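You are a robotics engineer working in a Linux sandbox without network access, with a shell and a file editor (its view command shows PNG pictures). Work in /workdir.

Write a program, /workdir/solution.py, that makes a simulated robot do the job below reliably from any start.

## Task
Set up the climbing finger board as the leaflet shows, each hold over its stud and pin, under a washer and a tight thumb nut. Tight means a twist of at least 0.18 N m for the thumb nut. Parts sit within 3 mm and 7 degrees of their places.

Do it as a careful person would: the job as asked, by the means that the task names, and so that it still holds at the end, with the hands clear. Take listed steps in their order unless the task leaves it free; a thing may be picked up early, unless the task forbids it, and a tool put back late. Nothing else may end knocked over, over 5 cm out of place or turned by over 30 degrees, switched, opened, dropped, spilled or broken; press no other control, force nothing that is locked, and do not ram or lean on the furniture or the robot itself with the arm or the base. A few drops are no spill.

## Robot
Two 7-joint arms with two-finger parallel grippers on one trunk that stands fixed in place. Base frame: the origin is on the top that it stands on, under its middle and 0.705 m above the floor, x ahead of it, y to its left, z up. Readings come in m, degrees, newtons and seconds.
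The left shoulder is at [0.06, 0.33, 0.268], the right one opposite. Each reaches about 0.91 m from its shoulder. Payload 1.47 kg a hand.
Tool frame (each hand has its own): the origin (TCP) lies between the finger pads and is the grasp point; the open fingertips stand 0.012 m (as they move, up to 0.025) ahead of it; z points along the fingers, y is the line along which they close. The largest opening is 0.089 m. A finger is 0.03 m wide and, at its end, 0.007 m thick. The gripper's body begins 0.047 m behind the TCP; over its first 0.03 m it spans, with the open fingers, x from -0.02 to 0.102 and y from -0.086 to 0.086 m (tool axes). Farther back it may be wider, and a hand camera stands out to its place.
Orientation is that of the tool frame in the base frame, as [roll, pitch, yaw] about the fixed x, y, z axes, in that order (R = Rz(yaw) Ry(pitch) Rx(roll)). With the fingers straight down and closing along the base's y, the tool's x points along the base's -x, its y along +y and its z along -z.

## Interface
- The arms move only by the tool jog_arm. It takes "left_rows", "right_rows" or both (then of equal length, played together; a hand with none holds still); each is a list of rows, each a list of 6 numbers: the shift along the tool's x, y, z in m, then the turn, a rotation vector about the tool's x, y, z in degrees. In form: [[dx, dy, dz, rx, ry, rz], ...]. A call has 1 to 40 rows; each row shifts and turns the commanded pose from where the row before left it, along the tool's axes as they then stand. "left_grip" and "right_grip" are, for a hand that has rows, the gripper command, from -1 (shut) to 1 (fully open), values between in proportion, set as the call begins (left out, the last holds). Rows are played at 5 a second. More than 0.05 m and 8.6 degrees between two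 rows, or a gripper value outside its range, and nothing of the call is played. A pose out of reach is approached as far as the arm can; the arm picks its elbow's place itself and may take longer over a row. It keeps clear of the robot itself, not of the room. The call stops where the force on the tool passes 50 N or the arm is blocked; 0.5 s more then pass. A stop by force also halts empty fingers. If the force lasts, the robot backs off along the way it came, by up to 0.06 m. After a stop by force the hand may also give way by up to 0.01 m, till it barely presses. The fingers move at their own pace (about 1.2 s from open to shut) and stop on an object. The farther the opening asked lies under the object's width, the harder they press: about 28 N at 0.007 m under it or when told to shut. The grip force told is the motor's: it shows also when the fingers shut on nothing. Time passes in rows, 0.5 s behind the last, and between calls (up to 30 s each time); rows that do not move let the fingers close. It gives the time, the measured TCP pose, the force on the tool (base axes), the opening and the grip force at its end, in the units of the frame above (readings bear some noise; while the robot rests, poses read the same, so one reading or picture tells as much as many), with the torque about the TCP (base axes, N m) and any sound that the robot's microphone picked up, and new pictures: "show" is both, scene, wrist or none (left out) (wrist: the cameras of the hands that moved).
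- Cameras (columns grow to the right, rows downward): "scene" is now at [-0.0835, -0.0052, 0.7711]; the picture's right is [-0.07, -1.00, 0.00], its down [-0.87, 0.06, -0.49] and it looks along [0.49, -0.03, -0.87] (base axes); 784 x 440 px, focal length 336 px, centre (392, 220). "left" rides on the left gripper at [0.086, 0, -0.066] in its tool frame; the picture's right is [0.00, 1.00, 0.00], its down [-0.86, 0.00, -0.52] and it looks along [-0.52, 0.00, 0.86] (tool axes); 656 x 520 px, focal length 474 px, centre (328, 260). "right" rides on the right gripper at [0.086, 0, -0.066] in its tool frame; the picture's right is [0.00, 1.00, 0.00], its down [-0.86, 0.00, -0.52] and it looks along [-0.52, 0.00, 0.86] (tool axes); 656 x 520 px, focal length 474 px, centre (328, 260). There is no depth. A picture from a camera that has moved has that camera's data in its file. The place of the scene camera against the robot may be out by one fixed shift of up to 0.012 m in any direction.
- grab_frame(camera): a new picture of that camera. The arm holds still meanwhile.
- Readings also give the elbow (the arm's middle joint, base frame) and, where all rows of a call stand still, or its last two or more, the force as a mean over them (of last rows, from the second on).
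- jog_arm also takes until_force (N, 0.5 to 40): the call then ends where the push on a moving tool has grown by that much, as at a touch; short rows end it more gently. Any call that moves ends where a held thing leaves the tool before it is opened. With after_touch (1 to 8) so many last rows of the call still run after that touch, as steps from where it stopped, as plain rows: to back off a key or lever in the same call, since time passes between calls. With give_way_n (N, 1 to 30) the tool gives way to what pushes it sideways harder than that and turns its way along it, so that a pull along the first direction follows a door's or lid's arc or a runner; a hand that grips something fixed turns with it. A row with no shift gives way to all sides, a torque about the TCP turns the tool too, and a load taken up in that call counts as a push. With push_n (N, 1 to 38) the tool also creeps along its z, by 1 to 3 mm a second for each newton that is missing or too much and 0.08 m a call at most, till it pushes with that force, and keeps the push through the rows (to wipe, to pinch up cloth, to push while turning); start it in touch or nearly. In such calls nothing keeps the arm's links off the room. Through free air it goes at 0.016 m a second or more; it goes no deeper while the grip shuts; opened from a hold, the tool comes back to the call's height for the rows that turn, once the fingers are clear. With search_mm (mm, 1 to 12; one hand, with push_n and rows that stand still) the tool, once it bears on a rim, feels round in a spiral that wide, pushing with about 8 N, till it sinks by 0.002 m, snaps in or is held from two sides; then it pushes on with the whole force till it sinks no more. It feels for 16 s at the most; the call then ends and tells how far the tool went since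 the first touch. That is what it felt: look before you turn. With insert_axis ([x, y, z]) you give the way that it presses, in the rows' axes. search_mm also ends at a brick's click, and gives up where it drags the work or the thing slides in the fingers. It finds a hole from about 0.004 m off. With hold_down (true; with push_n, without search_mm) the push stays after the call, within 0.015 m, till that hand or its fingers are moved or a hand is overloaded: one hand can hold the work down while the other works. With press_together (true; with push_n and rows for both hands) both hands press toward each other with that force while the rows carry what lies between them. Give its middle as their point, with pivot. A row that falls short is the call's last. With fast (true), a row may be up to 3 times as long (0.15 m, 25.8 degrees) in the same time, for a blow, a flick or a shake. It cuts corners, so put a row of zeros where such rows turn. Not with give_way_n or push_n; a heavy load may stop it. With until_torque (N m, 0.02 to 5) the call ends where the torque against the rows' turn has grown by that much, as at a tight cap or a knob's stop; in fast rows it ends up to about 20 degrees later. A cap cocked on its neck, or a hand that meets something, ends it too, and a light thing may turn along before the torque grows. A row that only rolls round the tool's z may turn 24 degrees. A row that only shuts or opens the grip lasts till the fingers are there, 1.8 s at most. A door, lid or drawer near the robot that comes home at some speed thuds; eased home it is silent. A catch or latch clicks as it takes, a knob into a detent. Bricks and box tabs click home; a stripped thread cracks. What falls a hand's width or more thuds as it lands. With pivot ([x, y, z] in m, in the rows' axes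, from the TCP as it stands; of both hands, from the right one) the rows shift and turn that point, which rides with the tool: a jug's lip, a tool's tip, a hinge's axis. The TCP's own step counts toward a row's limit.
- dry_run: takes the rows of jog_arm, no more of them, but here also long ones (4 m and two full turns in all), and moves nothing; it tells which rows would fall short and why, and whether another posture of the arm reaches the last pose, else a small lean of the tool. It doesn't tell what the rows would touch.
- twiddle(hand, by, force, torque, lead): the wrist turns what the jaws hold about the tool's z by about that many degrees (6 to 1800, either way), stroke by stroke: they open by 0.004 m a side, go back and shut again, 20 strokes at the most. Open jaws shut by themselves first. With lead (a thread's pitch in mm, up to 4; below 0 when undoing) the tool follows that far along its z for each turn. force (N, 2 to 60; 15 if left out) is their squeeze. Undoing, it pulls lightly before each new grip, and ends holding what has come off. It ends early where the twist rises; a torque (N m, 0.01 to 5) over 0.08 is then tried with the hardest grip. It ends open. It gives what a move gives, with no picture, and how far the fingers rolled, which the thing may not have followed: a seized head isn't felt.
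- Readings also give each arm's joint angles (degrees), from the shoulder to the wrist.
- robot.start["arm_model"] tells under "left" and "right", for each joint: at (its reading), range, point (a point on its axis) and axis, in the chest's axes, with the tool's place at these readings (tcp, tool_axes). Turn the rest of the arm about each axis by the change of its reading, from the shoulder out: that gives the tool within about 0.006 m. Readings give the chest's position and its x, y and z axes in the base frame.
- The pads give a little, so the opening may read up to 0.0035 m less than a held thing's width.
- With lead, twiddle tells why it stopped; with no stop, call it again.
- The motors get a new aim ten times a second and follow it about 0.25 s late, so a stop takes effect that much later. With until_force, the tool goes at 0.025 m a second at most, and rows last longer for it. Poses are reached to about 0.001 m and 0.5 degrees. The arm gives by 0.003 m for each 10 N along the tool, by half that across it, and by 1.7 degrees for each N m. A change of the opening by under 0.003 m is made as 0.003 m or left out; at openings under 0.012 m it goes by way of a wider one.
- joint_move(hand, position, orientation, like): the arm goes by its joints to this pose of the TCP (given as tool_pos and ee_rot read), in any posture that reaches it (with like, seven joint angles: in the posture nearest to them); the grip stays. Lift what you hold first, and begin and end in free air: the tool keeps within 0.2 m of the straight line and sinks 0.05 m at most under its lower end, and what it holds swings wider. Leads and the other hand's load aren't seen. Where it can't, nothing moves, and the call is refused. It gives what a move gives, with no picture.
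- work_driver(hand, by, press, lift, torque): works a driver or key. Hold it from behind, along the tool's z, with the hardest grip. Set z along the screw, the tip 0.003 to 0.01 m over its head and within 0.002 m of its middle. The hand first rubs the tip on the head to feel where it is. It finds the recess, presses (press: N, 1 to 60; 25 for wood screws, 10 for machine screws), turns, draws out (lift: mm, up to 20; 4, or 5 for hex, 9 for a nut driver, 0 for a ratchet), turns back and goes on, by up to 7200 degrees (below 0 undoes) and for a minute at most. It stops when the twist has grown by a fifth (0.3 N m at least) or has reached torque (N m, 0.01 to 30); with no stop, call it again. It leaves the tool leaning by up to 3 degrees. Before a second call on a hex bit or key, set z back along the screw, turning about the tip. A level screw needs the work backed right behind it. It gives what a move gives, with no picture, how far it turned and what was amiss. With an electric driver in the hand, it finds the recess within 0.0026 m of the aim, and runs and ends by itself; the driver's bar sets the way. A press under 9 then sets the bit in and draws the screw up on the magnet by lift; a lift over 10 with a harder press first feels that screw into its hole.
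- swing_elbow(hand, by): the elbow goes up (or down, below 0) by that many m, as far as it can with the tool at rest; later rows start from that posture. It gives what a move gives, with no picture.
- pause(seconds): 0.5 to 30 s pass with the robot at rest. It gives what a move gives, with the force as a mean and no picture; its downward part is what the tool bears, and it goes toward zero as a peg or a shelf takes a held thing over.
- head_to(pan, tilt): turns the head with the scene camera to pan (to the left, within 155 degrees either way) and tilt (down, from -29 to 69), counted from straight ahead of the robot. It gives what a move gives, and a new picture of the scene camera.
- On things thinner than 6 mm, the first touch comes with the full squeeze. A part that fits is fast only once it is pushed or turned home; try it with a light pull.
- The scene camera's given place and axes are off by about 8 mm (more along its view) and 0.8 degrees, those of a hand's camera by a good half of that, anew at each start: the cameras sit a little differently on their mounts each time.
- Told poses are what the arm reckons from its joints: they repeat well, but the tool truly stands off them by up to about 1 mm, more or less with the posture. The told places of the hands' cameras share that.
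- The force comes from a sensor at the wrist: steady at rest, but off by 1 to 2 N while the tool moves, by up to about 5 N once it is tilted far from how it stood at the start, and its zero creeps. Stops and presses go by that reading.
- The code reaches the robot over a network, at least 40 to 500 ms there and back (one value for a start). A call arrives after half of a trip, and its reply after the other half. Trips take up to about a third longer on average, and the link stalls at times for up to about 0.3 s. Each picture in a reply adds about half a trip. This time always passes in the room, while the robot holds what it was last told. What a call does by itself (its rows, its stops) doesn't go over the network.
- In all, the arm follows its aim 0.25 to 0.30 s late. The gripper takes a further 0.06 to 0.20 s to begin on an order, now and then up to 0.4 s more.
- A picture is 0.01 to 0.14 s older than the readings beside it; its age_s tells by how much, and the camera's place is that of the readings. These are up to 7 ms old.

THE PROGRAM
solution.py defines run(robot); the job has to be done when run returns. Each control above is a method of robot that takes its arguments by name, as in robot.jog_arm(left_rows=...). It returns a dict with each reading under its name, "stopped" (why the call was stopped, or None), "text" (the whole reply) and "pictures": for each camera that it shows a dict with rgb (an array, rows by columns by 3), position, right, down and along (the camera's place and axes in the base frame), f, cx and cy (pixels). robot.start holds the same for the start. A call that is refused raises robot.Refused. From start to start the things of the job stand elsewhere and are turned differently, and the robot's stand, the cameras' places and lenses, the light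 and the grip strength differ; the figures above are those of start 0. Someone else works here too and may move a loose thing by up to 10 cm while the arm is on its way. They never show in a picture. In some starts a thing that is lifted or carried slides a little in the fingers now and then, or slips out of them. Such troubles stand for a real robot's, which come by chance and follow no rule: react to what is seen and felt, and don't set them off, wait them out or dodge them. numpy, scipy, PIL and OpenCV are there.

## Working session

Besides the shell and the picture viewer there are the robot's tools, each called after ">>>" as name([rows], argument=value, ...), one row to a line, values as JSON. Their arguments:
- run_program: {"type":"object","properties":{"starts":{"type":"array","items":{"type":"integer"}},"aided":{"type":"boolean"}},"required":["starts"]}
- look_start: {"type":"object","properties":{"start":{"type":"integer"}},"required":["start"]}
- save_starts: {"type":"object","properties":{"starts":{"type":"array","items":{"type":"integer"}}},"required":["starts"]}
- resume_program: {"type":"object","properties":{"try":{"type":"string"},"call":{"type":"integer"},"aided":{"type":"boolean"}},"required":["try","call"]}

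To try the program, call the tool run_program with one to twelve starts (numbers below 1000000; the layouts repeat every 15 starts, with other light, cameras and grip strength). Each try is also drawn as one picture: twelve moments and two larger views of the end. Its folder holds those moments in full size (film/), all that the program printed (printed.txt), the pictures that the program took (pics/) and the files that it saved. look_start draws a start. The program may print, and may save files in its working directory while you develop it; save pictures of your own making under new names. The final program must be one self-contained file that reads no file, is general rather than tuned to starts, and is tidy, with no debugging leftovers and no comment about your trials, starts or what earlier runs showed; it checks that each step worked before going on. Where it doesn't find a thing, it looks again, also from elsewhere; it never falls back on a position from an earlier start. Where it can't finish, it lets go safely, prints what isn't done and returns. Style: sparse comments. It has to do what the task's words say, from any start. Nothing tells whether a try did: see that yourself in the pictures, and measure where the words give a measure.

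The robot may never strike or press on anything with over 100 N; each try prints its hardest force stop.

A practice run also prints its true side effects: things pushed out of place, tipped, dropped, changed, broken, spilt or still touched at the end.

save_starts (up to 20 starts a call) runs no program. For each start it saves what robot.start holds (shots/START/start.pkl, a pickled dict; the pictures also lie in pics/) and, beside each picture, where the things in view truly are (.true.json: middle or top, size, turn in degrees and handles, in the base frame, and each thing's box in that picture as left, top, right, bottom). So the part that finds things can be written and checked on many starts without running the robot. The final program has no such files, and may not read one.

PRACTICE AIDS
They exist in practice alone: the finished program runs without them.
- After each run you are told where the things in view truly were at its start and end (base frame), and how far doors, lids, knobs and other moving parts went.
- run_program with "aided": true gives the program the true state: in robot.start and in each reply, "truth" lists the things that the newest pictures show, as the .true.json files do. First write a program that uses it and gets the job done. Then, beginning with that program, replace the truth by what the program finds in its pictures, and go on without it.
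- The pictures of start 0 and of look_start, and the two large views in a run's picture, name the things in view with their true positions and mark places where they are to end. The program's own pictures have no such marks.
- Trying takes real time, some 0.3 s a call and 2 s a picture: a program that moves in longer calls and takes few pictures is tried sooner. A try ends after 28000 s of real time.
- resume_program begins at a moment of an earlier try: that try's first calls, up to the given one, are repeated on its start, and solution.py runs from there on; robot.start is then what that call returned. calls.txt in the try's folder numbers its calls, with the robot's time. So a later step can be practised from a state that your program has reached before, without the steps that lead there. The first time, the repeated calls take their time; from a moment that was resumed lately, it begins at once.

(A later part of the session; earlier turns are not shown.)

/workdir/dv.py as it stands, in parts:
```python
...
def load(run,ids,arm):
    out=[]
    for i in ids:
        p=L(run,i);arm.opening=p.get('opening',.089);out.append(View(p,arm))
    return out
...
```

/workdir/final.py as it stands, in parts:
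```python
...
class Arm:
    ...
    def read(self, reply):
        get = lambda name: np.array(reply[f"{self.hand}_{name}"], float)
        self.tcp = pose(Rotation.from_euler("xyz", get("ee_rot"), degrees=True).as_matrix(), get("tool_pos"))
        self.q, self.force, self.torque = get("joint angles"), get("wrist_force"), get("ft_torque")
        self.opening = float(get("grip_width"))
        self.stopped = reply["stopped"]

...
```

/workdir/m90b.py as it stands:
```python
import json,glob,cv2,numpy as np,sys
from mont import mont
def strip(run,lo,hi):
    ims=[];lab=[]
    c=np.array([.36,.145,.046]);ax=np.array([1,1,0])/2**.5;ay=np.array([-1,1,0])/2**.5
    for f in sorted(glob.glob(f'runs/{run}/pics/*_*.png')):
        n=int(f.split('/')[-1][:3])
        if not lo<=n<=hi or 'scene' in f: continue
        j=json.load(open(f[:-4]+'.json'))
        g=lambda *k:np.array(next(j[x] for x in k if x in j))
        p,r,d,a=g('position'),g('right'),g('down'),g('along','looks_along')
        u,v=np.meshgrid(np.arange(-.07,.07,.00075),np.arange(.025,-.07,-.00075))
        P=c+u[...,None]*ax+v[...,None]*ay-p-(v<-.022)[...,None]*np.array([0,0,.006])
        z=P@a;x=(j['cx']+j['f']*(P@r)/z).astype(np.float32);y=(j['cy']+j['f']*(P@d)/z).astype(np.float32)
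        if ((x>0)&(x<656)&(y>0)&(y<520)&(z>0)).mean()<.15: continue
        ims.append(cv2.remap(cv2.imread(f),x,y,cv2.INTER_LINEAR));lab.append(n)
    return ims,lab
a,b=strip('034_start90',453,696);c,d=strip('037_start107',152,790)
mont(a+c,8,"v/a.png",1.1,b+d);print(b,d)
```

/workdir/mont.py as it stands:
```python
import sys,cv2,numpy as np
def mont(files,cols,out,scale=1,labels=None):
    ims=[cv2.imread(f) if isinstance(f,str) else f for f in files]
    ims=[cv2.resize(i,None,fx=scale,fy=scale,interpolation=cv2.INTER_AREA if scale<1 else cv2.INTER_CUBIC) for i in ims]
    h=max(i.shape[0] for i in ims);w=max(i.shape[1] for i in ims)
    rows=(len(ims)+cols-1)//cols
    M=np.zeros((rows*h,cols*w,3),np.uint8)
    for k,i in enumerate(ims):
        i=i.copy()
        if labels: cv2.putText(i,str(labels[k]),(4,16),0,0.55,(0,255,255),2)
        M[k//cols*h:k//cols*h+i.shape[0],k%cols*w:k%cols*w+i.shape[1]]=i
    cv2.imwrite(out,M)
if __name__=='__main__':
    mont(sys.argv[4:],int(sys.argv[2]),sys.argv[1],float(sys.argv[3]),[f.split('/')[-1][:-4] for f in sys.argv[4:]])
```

View /workdir/v/a.png

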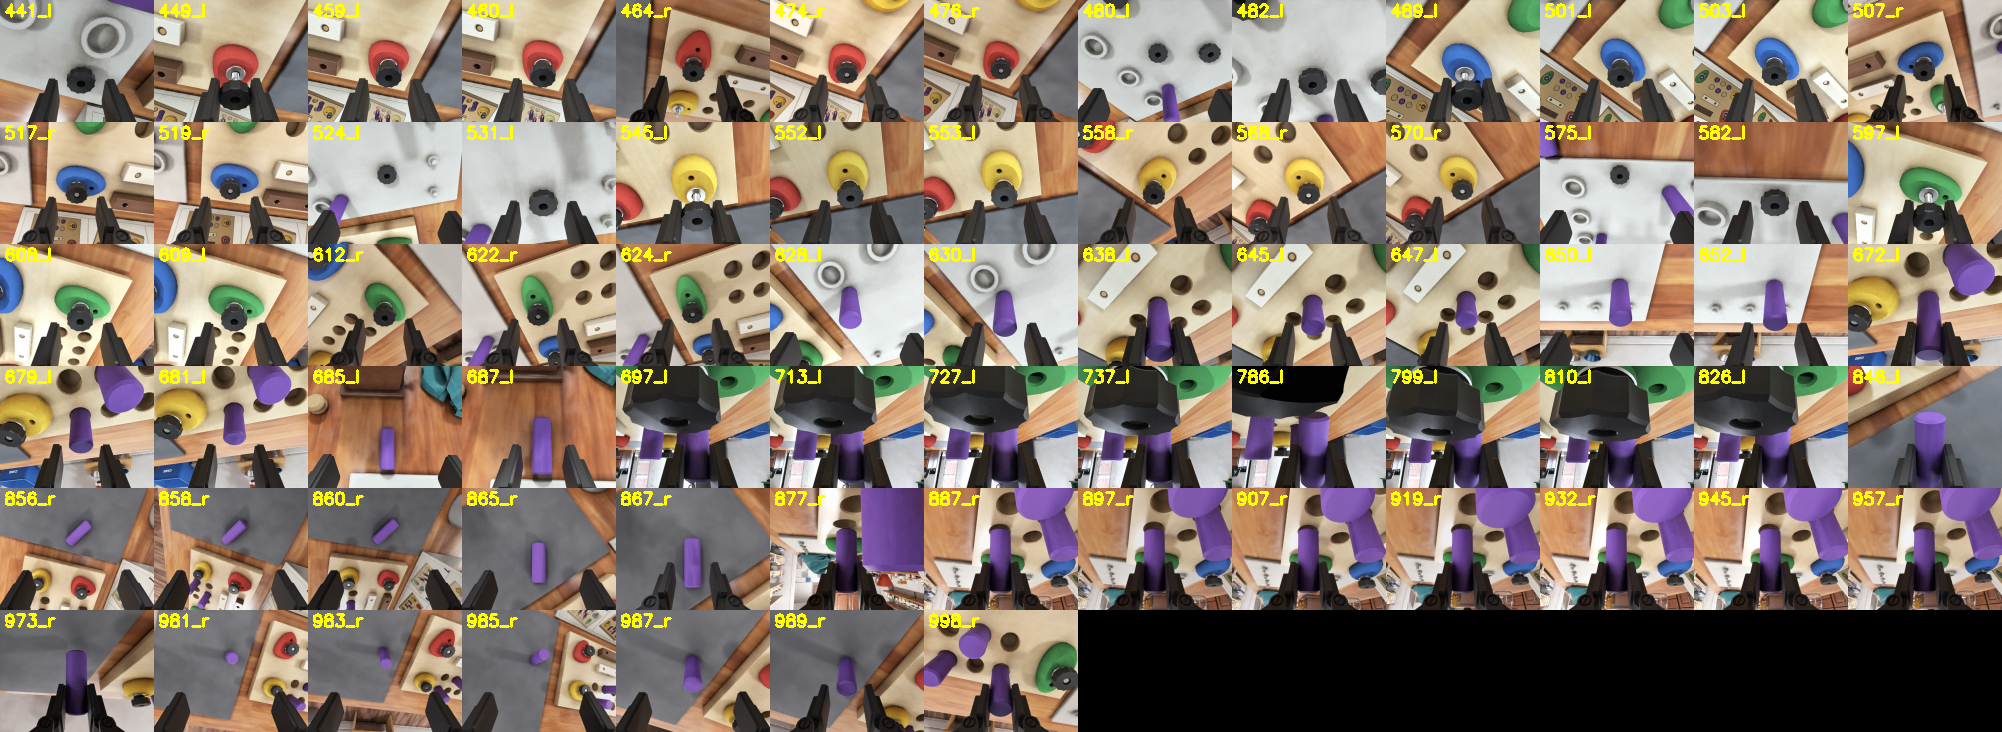

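```bash
cd /workdir; grep -n "def hand_gaps" -B3 -A26 final.py; grep -n "def hand_points\|^HAND\|^CAMERA\|^BODY\|^MOUNT\|def fingertips" -A14 final.py | head -90; sed -n '/^class Planner/,/def unload/p' final.py
```

```text
991-        sunk = min(points[:, 2].min(), self.gap(points, self.slabs, 0.02).min())
992-        return under < 5 * MM and sunk > -3 * MM and self.clearance(part.middle) > 4 * MM
993-
994:    def hand_gaps(self, T, openings, but):
995-        """How far the hand stays from the surfaces under it and from the things around it."""
996-        points = apply(T, np.vstack([finger_points(round(w, 3)) for w in openings] + [BODY_POINTS]))
997-        low = points[points[:, 2] < 0.1]
998-        tall = self.clearance(points[::17]).min() - 2 * MM
999-        if tall < 0.02:
1000-            tall = self.clearance(points[::2]).min() - 2 * MM
1001-        if not len(low):
1002-            return 0.02, tall
1003-        return (min(low[:, 2].min(), self.gap(low, self.slabs, 0.01).min()),
1004-                min(tall, self.gap(low, self.things(but), 0.01).min()))
1005-
1006-
1007-class Assembly:
1008-    """The board with the rungs and holds on it, to be fitted as one shape; all parts hide what is behind them."""
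1009-    middle = BOARD.middle
1010-    corners = BOARD.points[BOARD.points[:, 2] > 0][[0, 1, 3, 2, 0]]
1011-
1012-    def __init__(self, room):
1013-        self.room = room
1014-        self.pieces = [(BOARD, np.eye(4), None)] + [(part.shape, inv(room.board) @ part.pose, part)
1015-                                                    for part in room.parts if part.placed and not part.shape.round]
1016-
1017-    def border(self, eye, spacing):
1018-        for a, b in zip(self.corners, self.corners[1:]):
1019-            P = beads(a, b, 3 * spacing)[1:-1]
1020-            yield P, unit(np.cross(eye - P, b - a)), "any"
394:CAMERA_TILT = 31.14
395:MOUNT = pose(turn(1, -CAMERA_TILT) @ turn(2, 90), (0.0863, 0, -0.0663))
396-
397-# Middle and half width of the hue in degrees, then the range of the saturation.
398-COLOURS = {"red": (1, 11, 0.38, 1.2), "yellow": (49, 11, 0.45, 1.2), "green": (130, 32, 0.3, 1.2),
399-           "blue": (216, 18, 0.4, 1.2), "purple": (283, 38, 0.25, 1.2), "dark": (17, 14, 0.22, 0.55)}
400-VIVID = set(COLOURS) - {"dark"}
401-
402-
403-def ramp(x, low, high):
404-    return np.clip((x - low) / (high - low), 0, 1)
405-
406-
407-def finger_bodies(opening):
408-    """The two fingers as convex pieces in the tool's frame."""
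409-    tip, pad = tip_reach(opening) / MM, opening / 2 / MM
--
1051:BODY_POINTS = np.vstack([lattice(piece, 0.011) for piece in (
1052-    np.vstack([block((-22, 26), (-53, 53), (-45,)), block((-40, 38), (-50, 50), (-150,))]),
1053-    block((-59, -30), (-17, 17), (-123, -79)),
1054-    np.vstack([block((20, 35), (-6, 6), (-125,)), block((72, 92), (-6, 6), (-88,))]),
1055-    block((-17, 17), (-16, 16), (-17, 17)) @ turn(1, CAMERA_TILT) + (0.092, 0, -0.078))])
1056-
1057-
1058-# ---------------------------------------------------------------- moving an arm
1059-
1060-STILL = [0.0] * 6
1061-MARGIN = 3 * MM
1062-SELF_MARGIN = 10 * MM
1063-WANDER = 6    # degrees by which the arm may change its posture of its own accord in one row
1064-FINE_WRIST = np.arange(-171.0, 172, 0.75)
1065-
--
1843:def fingertips(T, width):
1844-    return apply(T, block((-15, 15), (-width / 2 / MM - 6, width / 2 / MM + 6), (tip_reach(width) / MM,)))
1845-
1846-
1847-def rounded(T, step):
1848-    return np.round(np.r_[T[:3, :3].ravel() * 20, T[:3, 3] / step] + 0.13).astype(int).tobytes()
1849-
1850-
1851-class Planner:
1852-    """Looks for the easiest way for one arm to take a part from where it lies to one of several goals.
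1853-
1854-    At a stretch it searches more finely, and takes the part with the very tips of the fingers.
1855-    """
1856-
1857-    def __init__(self, room, arm, part, stretch=False):
class Planner:
    """Looks for the easiest way for one arm to take a part from where it lies to one of several goals.

    At a stretch it searches more finely, and takes the part with the very tips of the fingers.
    """

    def __init__(self, room, arm, part, stretch=False):
        self.room, self.arm, self.part, self.stretch = room, arm, part, stretch
        self.tightness, self.strains, self.in_range = {}, {}, {}

    def room_for(self, T, width, plays):
        """The cost of the tightness around the hand at T, and the opening to come or go with."""
        key = rounded(T, 0.3 * MM), width, plays
        if key in self.tightness:
            return self.tightness[key]
        tips, best = fingertips(T, width), (np.inf, None)
        clear = min(tips[:, 2].min(), self.room.gap(tips, self.room.slabs, 0.01).min()) > 0.4 * MM
        for k, play in enumerate(plays if clear else ()):
            opening = min(width + play * MM, FULL_OPENING)
            surface, things = self.room.hand_gaps(T, (width, opening), self.part)
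            for by in (0.012, 0.025, 0.045) if min(surface, things) > 0.4 * MM else ():
                things = min(things, self.room.hand_gaps(shifted(T, approach(T) * by), (opening,), self.part)[1])
            cost = 0.3 * k + 0.4 * max(2 - surface / MM, 0) + 0.15 * max(4 - things / MM, 0)
            if surface > 0.4 * MM and things > 0.8 * MM and cost < best[0]:
                best = cost, opening
            if best[0] < 0.3 * (k + 1):
                break
        self.tightness[key] = best
        return best

    def strain(self, T, grip=None):
        """The cost of the arm's posture for coming straight down to T."""
        key = rounded(T, 0.003 if self.stretch and grip is None else 0.03)
        if key not in self.strains:
            above = self.arm.raised(T, None if grip is None else self.part, grip)
            self.strains[key] = self.arm.best_posture(above, [T])[1]
        return self.strains[key]

    def reachable(self, T):
        key = rounded(T, 0.015)
        if key not in self.in_range:
            self.in_range[key] = (angle_between(T[:3, 2], -UP) < MOST_SLANT
                                  and len(self.arm.kin.postures(shifted(T, UP * 0.04))) > 0)
        return self.in_range[key]

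    def arrival(self, tool, width, goals):
        """The best of the goals, each given as (cost, pose), with its whole cost and the opening to leave with."""
        options = []
        for cost, goal in goals:
            T = goal @ tool
            if len(options) < 5 and self.reachable(T):
                tight, opening = self.room_for(T, width, (10, 6))
                if tight < np.inf and self.strain(T, inv(tool)) < np.inf:
                    options.append((cost + tight + self.strain(T, inv(tool)), goal, opening))
                    if options[-1][0] < cost + 0.8:
                        break
        return min(options, key=lambda option: option[0], default=(np.inf, None, None))

    def search(self, goals_for, mounts=False, limit=np.inf):
        """goals_for(tool, width, start) lists the goals for a grasp of the part that lies at start."""
        shape, T = self.part.shape, self.part.pose
        if shape in (WASHER, PEG):
            T = T @ pose(turn(2, heading((UP if abs(T[2, 2]) < 0.99 else self.room.board[:3, 0]) @ T[:3, :3])))
        candidates = []
        for start in [T, T @ shape.half_turn(0)][:1 + shape.reversible]:
            for pinch in pinches(shape):
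                for lean in [*range(-180, 180, 5 if self.stretch else 10), 67]:
                    R = start[:3, :3] @ pinch.axes @ turn(1, lean)
                    slant, off_axis = angle_between(R[:, 2], -UP), angle_between(R[:, 2], -start[:3, 2])
                    if slant < MOST_SLANT and not (mounts and off_axis > MOST_SLANT) and abs(R[2, 1]) < 0.5:
                        failed = sum(turn_between(R, failure) < 25 for failure in self.part.failures)
                        cost = pinch.cost + 0.02 * (off_axis + slant) + 3 * abs(R[2, 1]) + 1.5 * failed
                        candidates.append((cost + 0.001 * turn_between(R, self.arm.tcp), start, pinch, lean))
        best, found = None, 0
        for cost, start, pinch, lean in sorted(candidates, key=lambda c: c[0]):
            if cost + 0.6 + 0.15 * found > limit:
                break
            depths = pinch.depths[-1:] if self.stretch else pinch.depths
            if not self.reachable(start @ pinch.tool(lean, 0, depths[0])):
                continue
            shallow = 0.6 + len(self.part.failures)
            shifts = sorted((0.05 * abs(aside) + 0.2 * (pinch.depths[0] - depth) + shallow * (depth < 2), aside, depth)
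                            for aside in (0, -5, 5, -10, 10) for depth in depths)
            tried = 0
            for extra, aside, depth in shifts:
                tool = pinch.tool(lean, aside, depth)
                if cost + extra + 0.6 > limit or tried > 2:
                    break
                tight, opening = self.room_for(start @ tool, pinch.width, (14, 9, 5))
                if cost + extra + tight + 0.6 >= limit:
                    continue
                total = cost + extra + tight + self.strain(start @ tool)
                if total + 0.3 >= limit:
                    break
                tried += 1
                more, goal, release = self.arrival(tool, pinch.width, goals_for(tool, pinch.width, start))
                found += more < np.inf
                if total + more < limit:
                    limit, back = total + more, inv(self.part.pose) @ start
                    best = Plan(self.arm, self.part, back @ tool, pinch.width, opening, goal @ inv(back), release,
                                limit, mounts)
        return best

    def direct(self, target, limit=np.inf):
        """A plan that ends with the part at its place on the board; a washer is let go a little above it."""
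        shape = self.part.shape
        target = shifted(self.room.board @ target, UP * NUT_START * (shape is NUT))

        def goals(tool, width, start):
            if not shape.round:
                return [(0, target @ flat_pose(0, 0, 0, yaw)) for yaw in (0, 180)[:1 + shape.reversible]]
            now, then = heading((start @ tool)[:, 1]), heading((target @ tool)[:, 1])
            drop = max(3.5 * MM - fingertips(tool, width)[:, 2].min(), 2 * MM) if shape is WASHER else 0
            return [(max(drop - 6 * MM, 0) * 300, target @ flat_pose(0, 0, drop, yaw - then))
                    for yaw in sorted(range(0, 360, 30), key=lambda yaw: abs(wrapped(yaw - now))) if drop < 10 * MM]

        return self.search(goals, True, limit)

    def spots(self, away_from, count=5):
        """Free places near the middle of the bench; on the board itself only for want of better."""
        room, shape = self.room, self.part.shape
        size = shape.size if shape is PEG else np.linalg.norm((shape.points - shape.middle)[:, :2], axis=1).max()
        holes = apply(room.board, np.c_[PEG_HOLES, np.zeros(6)] * MM)[:, :2]
        steps, places = np.arange(-0.16, 0.161, 0.01), []
        for slab in room.slabs:
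            grid = apply(inv(slab.back), [(x, y, slab.high) for x in steps for y in steps])
            places.append(grid[slab.beside(grid) < -size - 0.012])
        places = np.vstack(places)
        free = np.minimum(room.gap(places + UP * 5 * MM, room.things(self.part), 0.09), room.clearance(places) - 0.04)
        free = np.minimum(free, cKDTree(holes).query(places[:, :2])[0] - 0.005) - size
        cost = np.linalg.norm(places - room.board[:3, 3], axis=1) + 12 * np.maximum(0.04 - free, 0)
        cost[places[:, 2] > BOARD_TOP / 2] += np.inf if shape is PEG or away_from is not None else 0.3
        cost[free < 0.006] = np.inf
        if away_from is not None:
            cost[np.linalg.norm(places - away_from, axis=1) < 0.13] = np.inf
        spots = []
        while len(spots) < count and cost.min() < np.inf:
            spots.append(places[cost.argmin()])
            cost[np.linalg.norm(places - spots[-1], axis=1) < 0.08] = np.inf
        return spots

    def resting_goals(self, tilts, away_from=None):
        """A lister of goals on free spots, with the part's axis at one of the tilts, given as (cost, degrees)."""
        shape, spots = self.part.shape, self.spots(away_from)

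        def goals(tool, width, start):
            axis, found = start[:3, 2], []
            toward = axis if axis[2] > -0.9 else -(start @ tool)[:3, 2] + 0.05 * (start @ tool)[:3, 0]
            for cost, tilt in tilts:
                R = swing(axis, turn(2, heading(toward)) @ turn(1, tilt) @ UP) @ start[:3, :3]
                own, tips = (-((p - shape.middle) @ R[2]).min() for p in (shape.points, fingertips(tool, width)))
                drop = max(tips + MM - own, 0.5 * MM)
                if angle_between(R @ tool[:3, 2], -UP) < MOST_SLANT and drop < 8 * MM:
                    found += [(cost + 0.2 * k + 400 * drop,
                               pose(turn(2, yaw) @ R, spot + UP * (own + drop)) @ pose(p=-shape.middle))
                              for k, spot in enumerate(spots) for yaw in (0, 45, -45, 90, -90, 135, -135, 180)]
            return found

        return goals

    def aside(self, tilts, away_from=None, limit=np.inf):
        """A plan that sets the part down on a free spot, for a better grasp or to be out of the way."""
        return self.search(self.resting_goals(tilts, away_from), False, limit)

    def unload(self):
```

```bash
cd /workdir; python - <<'E'
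import json,cv2,numpy as np
from mont import mont
ns=['697_left','786_left','826_left','877_right','887_right','957_right']
for n in ['697_left','713_left','727_left','737_left','786_left','799_left','810_left','826_left','877_right','887_right','897_right','957_right']:
    j=json.load(open(f'runs/045_start136/pics/{n}.json'));print(n,np.round(j['position'],4),np.round(j['along'],2),np.round(j['right'],2))
mont([cv2.imread(f'runs/045_start136/pics/{n}.png') for n in ns],3,'v/a.png',1,ns)
E
awk '$1>=625 && $1<=790' runs/045_start136/calls.txt | awk '{printf "%s:%s:%s ",$1,$2,substr($4,1,4)}'; ls runs/045_start136/film
```

```text
697_left [0.5631 0.1738 0.0867] [-0.48 -0.82 -0.33] [ 0.86 -0.5  -0.  ]
713_left [0.5621 0.173  0.0862] [-0.48 -0.82 -0.33] [ 0.86 -0.5  -0.01]
727_left [0.5624 0.1717 0.0864] [-0.47 -0.82 -0.32] [ 0.87 -0.5  -0.  ]
737_left [0.5643 0.1748 0.0861] [-0.47 -0.82 -0.32] [ 0.87 -0.5   0.  ]
786_left [0.5532 0.1529 0.0834] [-0.49 -0.82 -0.3 ] [ 0.86 -0.52  0.01]
799_left [0.5655 0.1722 0.0838] [-0.49 -0.81 -0.33] [ 0.86 -0.52  0.  ]
810_left [0.5624 0.1742 0.0832] [-0.49 -0.81 -0.33] [ 0.86 -0.52 -0.01]
826_left [0.5626 0.1696 0.0851] [-0.49 -0.81 -0.33] [ 0.86 -0.52  0.  ]
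877_right [ 0.4398 -0.0361  0.0716] [ 0.49  0.86 -0.15] [-0.87  0.5  -0.  ]
887_right [ 0.4465 -0.026   0.116 ] [ 0.43  0.74 -0.53] [-0.87  0.5  -0.  ]
897_right [ 0.4454 -0.024   0.1154] [ 0.44  0.74 -0.51] [-0.86  0.5  -0.03]
957_right [ 0.4465 -0.0282  0.1131] [ 0.43  0.76 -0.49] [-0.86  0.5   0.02]
625:1775.6:grab 626:1779.1:jog_ 627:1779.4:grab 628:1783.0:jog_ 629:1784.7:jog_ 630:1787.6:jog_ 631:1789.1:jog_ 632:1791.1:join 633:1792.8:join 634:1794.4:join 635:1797.9:jog_ 636:1798.2:grab 637:1800.1:jog_ 638:1801.4:jog_ 639:1802.9:jog_ 640:1804.0:jog_ 641:1805.1:jog_ 642:1806.2:jog_ 643:1807.6:jog_ 644:1809.3:jog_ 645:1811.0:jog_ 646:1812.7:jog_ 647:1814.4:jog_ 648:1816.1:jog_ 649:1817.8:jog_ 650:1818.9:jog_ 651:1820.0:jog_ 652:1820.4:grab 653:1822.2:jog_ 654:1823.6:jog_ 655:1825.0:jog_ 656:1826.3:jog_ 657:1827.4:jog_ 658:1828.8:jog_ 659:1830.6:jog_ 660:1832.3:jog_ 661:1834.0:jog_ 662:1835.7:jog_ 663:1837.4:jog_ 664:1838.5:jog_ 665:1839.6:jog_ 666:1840.0:grab 667:1842.3:jog_ 668:1843.8:jog_ 669:1845.1:jog_ 670:1846.8:jog_ 671:1848.5:jog_ 672:1850.2:jog_ 673:1851.9:jog_ 674:1853.6:jog_ 675:1854.7:jog_ 676:1855.1:grab 677:1856.9:jog_ 678:1858.2:jog_ 679:1859.7:jog_ 680:1861.1:jog_ 681:1862.8:jog_ 682:1864.5:jog_ 683:1866.2:jog_ 684:1867.9:jog_ 685:1869.6:jog_ 686:1871.3:jog_ 687:1873.0:jog_ 688:1874.7:jog_ 689:1876.4:jog_ 690:1878.1:jog_ 691:1879.8:jog_ 692:1881.5:jog_ 693:1882.8:jog_ 694:1884.5:jog_ 695:1886.2:jog_ 696:1888.0:jog_ 697:1889.6:jog_ 698:1891.3:jog_ 699:1893.0:jog_ 700:1894.4:jog_ 701:1896.1:jog_ 702:1897.8:jog_ 703:1899.5:jog_ 704:1901.2:jog_ 705:1902.9:jog_ 706:1904.6:jog_ 707:1906.3:jog_ 708:1908.0:jog_ 709:1909.2:jog_ 710:1910.7:jog_ 711:1912.4:jog_ 712:1914.1:jog_ 713:1915.8:jog_ 714:1917.5:jog_ 715:1919.2:jog_ 716:1920.9:jog_ 717:1922.6:jog_ 718:1924.3:jog_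 719:1926.0:jog_ 720:1927.7:jog_ 721:1929.4:jog_ 722:1930.5:jog_ 723:1931.6:jog_ 724:1931.9:grab 725:1936.0:jog_ 726:1937.3:jog_ 727:1938.8:jog_ 728:1939.9:jog_ 729:1941.4:jog_ 730:1943.1:jog_ 731:1944.8:jog_ 732:1946.5:jog_ 733:1948.2:jog_ 734:1949.9:jog_ 735:1951.6:jog_ 736:1952.7:jog_ 737:1953.1:grab 738:1955.4:jog_ 739:1956.9:jog_ 740:1958.0:jog_ 741:1959.5:jog_ 742:1961.2:jog_ 743:1962.8:jog_ 744:1964.6:jog_ 745:1966.3:jog_ 746:1968.0:jog_ 747:1969.1:jog_ 748:1969.5:grab 749:1971.9:jog_ 750:1973.4:jog_ 751:1974.5:jog_ 752:1975.6:jog_ 753:1976.9:jog_ 754:1978.6:jog_ 755:1980.3:jog_ 756:1982.0:jog_ 757:1983.7:jog_ 758:1985.4:jog_ 759:1987.1:jog_ 760:1988.8:jog_ 761:1990.5:jog_ 762:1991.6:jog_ 763:1992.0:grab 764:1994.8:jog_ 765:1996.1:jog_ 766:1997.6:jog_ 767:1998.7:jog_ 768:1999.8:jog_ 769:2001.1:jog_ 770:2002.8:jog_ 771:2004.5:jog_ 772:2006.2:jog_ 773:2007.9:jog_ 774:2009.6:jog_ 775:2011.3:jog_ 776:2013.0:jog_ 777:2014.1:jog_ 778:2015.8:jog_ 779:2017.9:join 780:2019.6:join 781:2021.5:join 782:2025.4:jog_ 783:2025.7:grab 784:2027.2:jog_ 785:2028.4:jog_ 786:2029.7:jog_ 787:2031.8:jog_ 788:2033.1:jog_ 789:2037.3:jog_ 790:2040.0:jog_ 00_0s.png
01_50s.png
02_127s.png
03_188s.png
04_295s.png
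05_454s.png
06_691s.png
07_1015s.png
08_1346s.png
09_1605s.png
10_1979s.png
11_2337s.png
```

View /workdir/v/a.png

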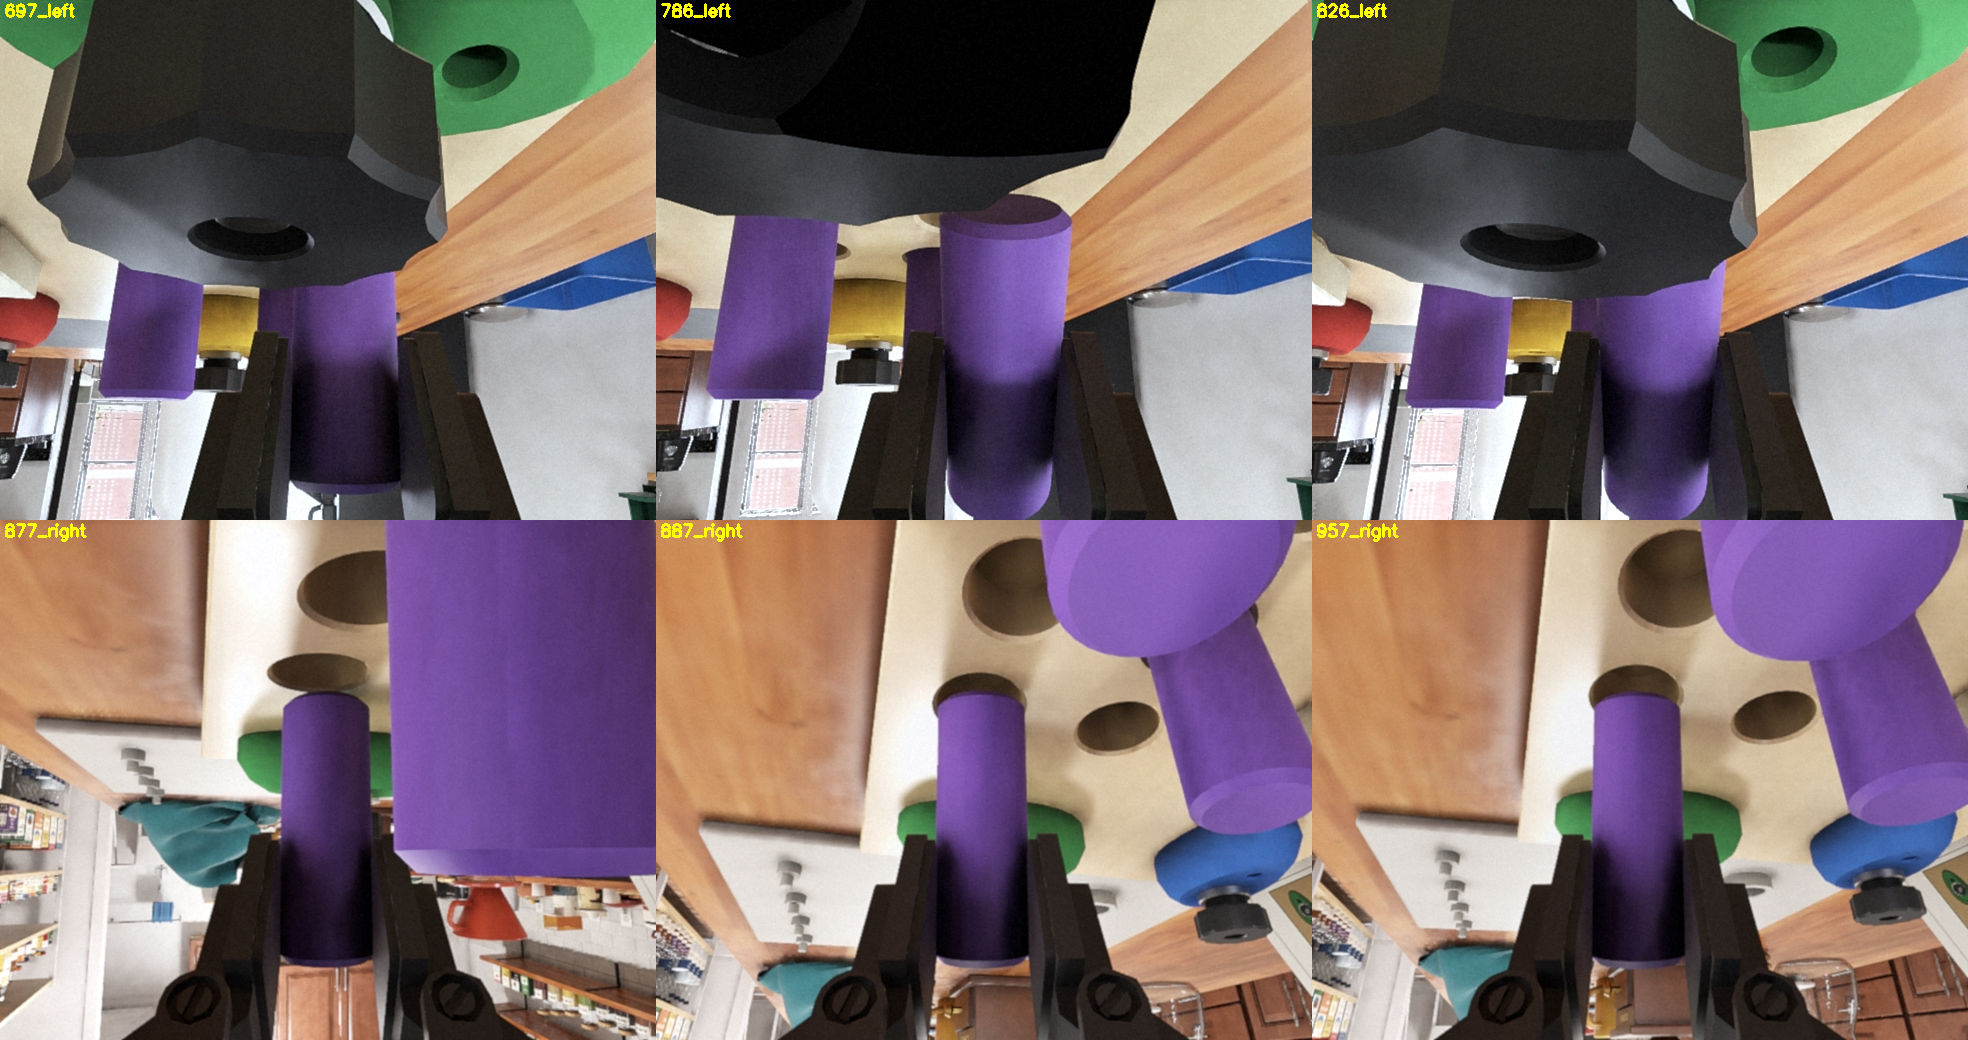

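```bash
cd /workdir; for r in 040 041 044; do echo $r; sed -n '126,140p' runs/${r}_start115/calls.txt | tr '\n' ';'; echo; done; head -3 runs/041_start115/calls.txt; wc -l runs/04[1-4]_start115/calls.txt runs/046_start137/calls.txt; sed -n '1p;100p;200p;300p;369p' runs/045_start137/calls.txt;  sed -n '1p;100p;200p;300p;369p' runs/046_start137/calls.txt; echo; tail -8 runs/035_start90/printed.txt | cut -c1-200; grep -c . runs/035_start90/calls.txt; python - <<'E'
exec(open('m90b.py').read().split("a,b=")[0])
a,b=strip('035_start90',440,2000);print(b);mont(a[:48],8,'v/a.png',1.1,b[:48])
E
```

```text
040
126 254.4 s joint_move;127 257.6 s jog_arm;128 258.0 s grab_frame;129 260.0 s jog_arm;130 261.4 s jog_arm;131 262.9 s jog_arm;132 265.1 s jog_arm;133 266.9 s jog_arm;134 268.6 s jog_arm;135 270.4 s jog_arm;136 272.1 s jog_arm;137 274.4 s jog_arm;138 276.0 s jog_arm;139 277.9 s jog_arm;140 278.3 s grab_frame;
041
126 254.4 s joint_move;127 257.6 s jog_arm;128 258.0 s grab_frame;129 260.0 s jog_arm;130 261.4 s jog_arm;131 262.9 s jog_arm;132 265.1 s jog_arm;133 266.9 s jog_arm;134 268.6 s jog_arm;135 270.4 s jog_arm;136 272.1 s jog_arm;137 274.4 s jog_arm;138 276.0 s jog_arm;139 277.9 s jog_arm;140 278.3 s grab_frame;
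044
126 254.4 s joint_move;127 257.6 s jog_arm;128 258.0 s grab_frame;129 260.0 s jog_arm;130 261.4 s jog_arm;131 262.9 s jog_arm;132 265.1 s jog_arm;133 266.9 s jog_arm;134 268.6 s jog_arm;135 270.4 s jog_arm;136 272.1 s jog_arm;137 274.4 s jog_arm;138 276.0 s jog_arm;139 277.9 s jog_arm;140 278.3 s grab_frame;
1 1.6 s jog_arm
2 3.4 s jog_arm
3 6.0 s jog_arm
  143 runs/041_start115/calls.txt
  169 runs/042_start115/calls.txt
  191 runs/043_start115/calls.txt
  229 runs/044_start115/calls.txt
  380 runs/046_start137/calls.txt
 1112 total
1 1.8 s jog_arm
100 159.4 s joint_move
200 323.6 s jog_arm
300 455.6 s jog_arm
369 536.9 s grab_frame
1 1.8 s jog_arm
100 159.4 s joint_move
200 323.7 s jog_arm
300 455.6 s jog_arm
369 533.8 s grab_frame

638
[458, 466, 467, 471, 483, 485, 498, 505, 506, 511, 521, 523, 562, 564, 611, 621, 623, 639, 645, 647, 672, 674, 695, 697, 699]
```

View /workdir/v/a.png

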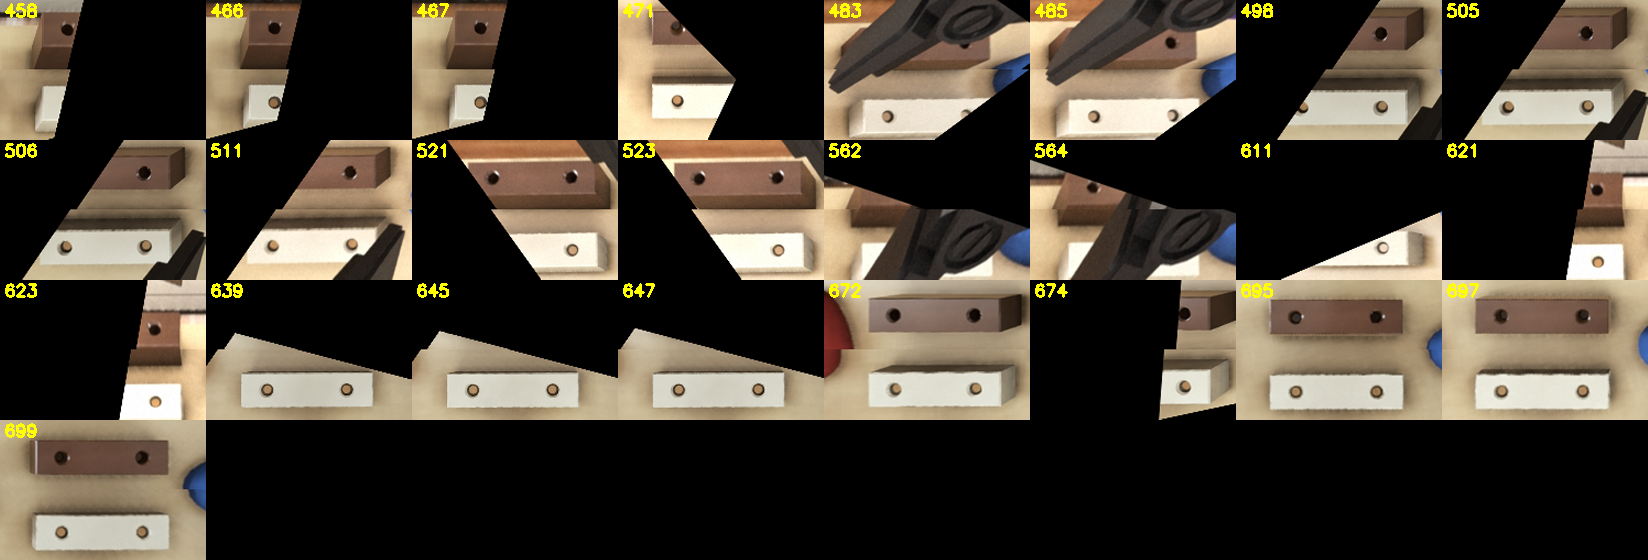

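```bash
cd /workdir; cp final.py solution.py; cmp solution.py runs/045_start126/solution.py && echo "same as run 045"
```

```text
same as run 045
```

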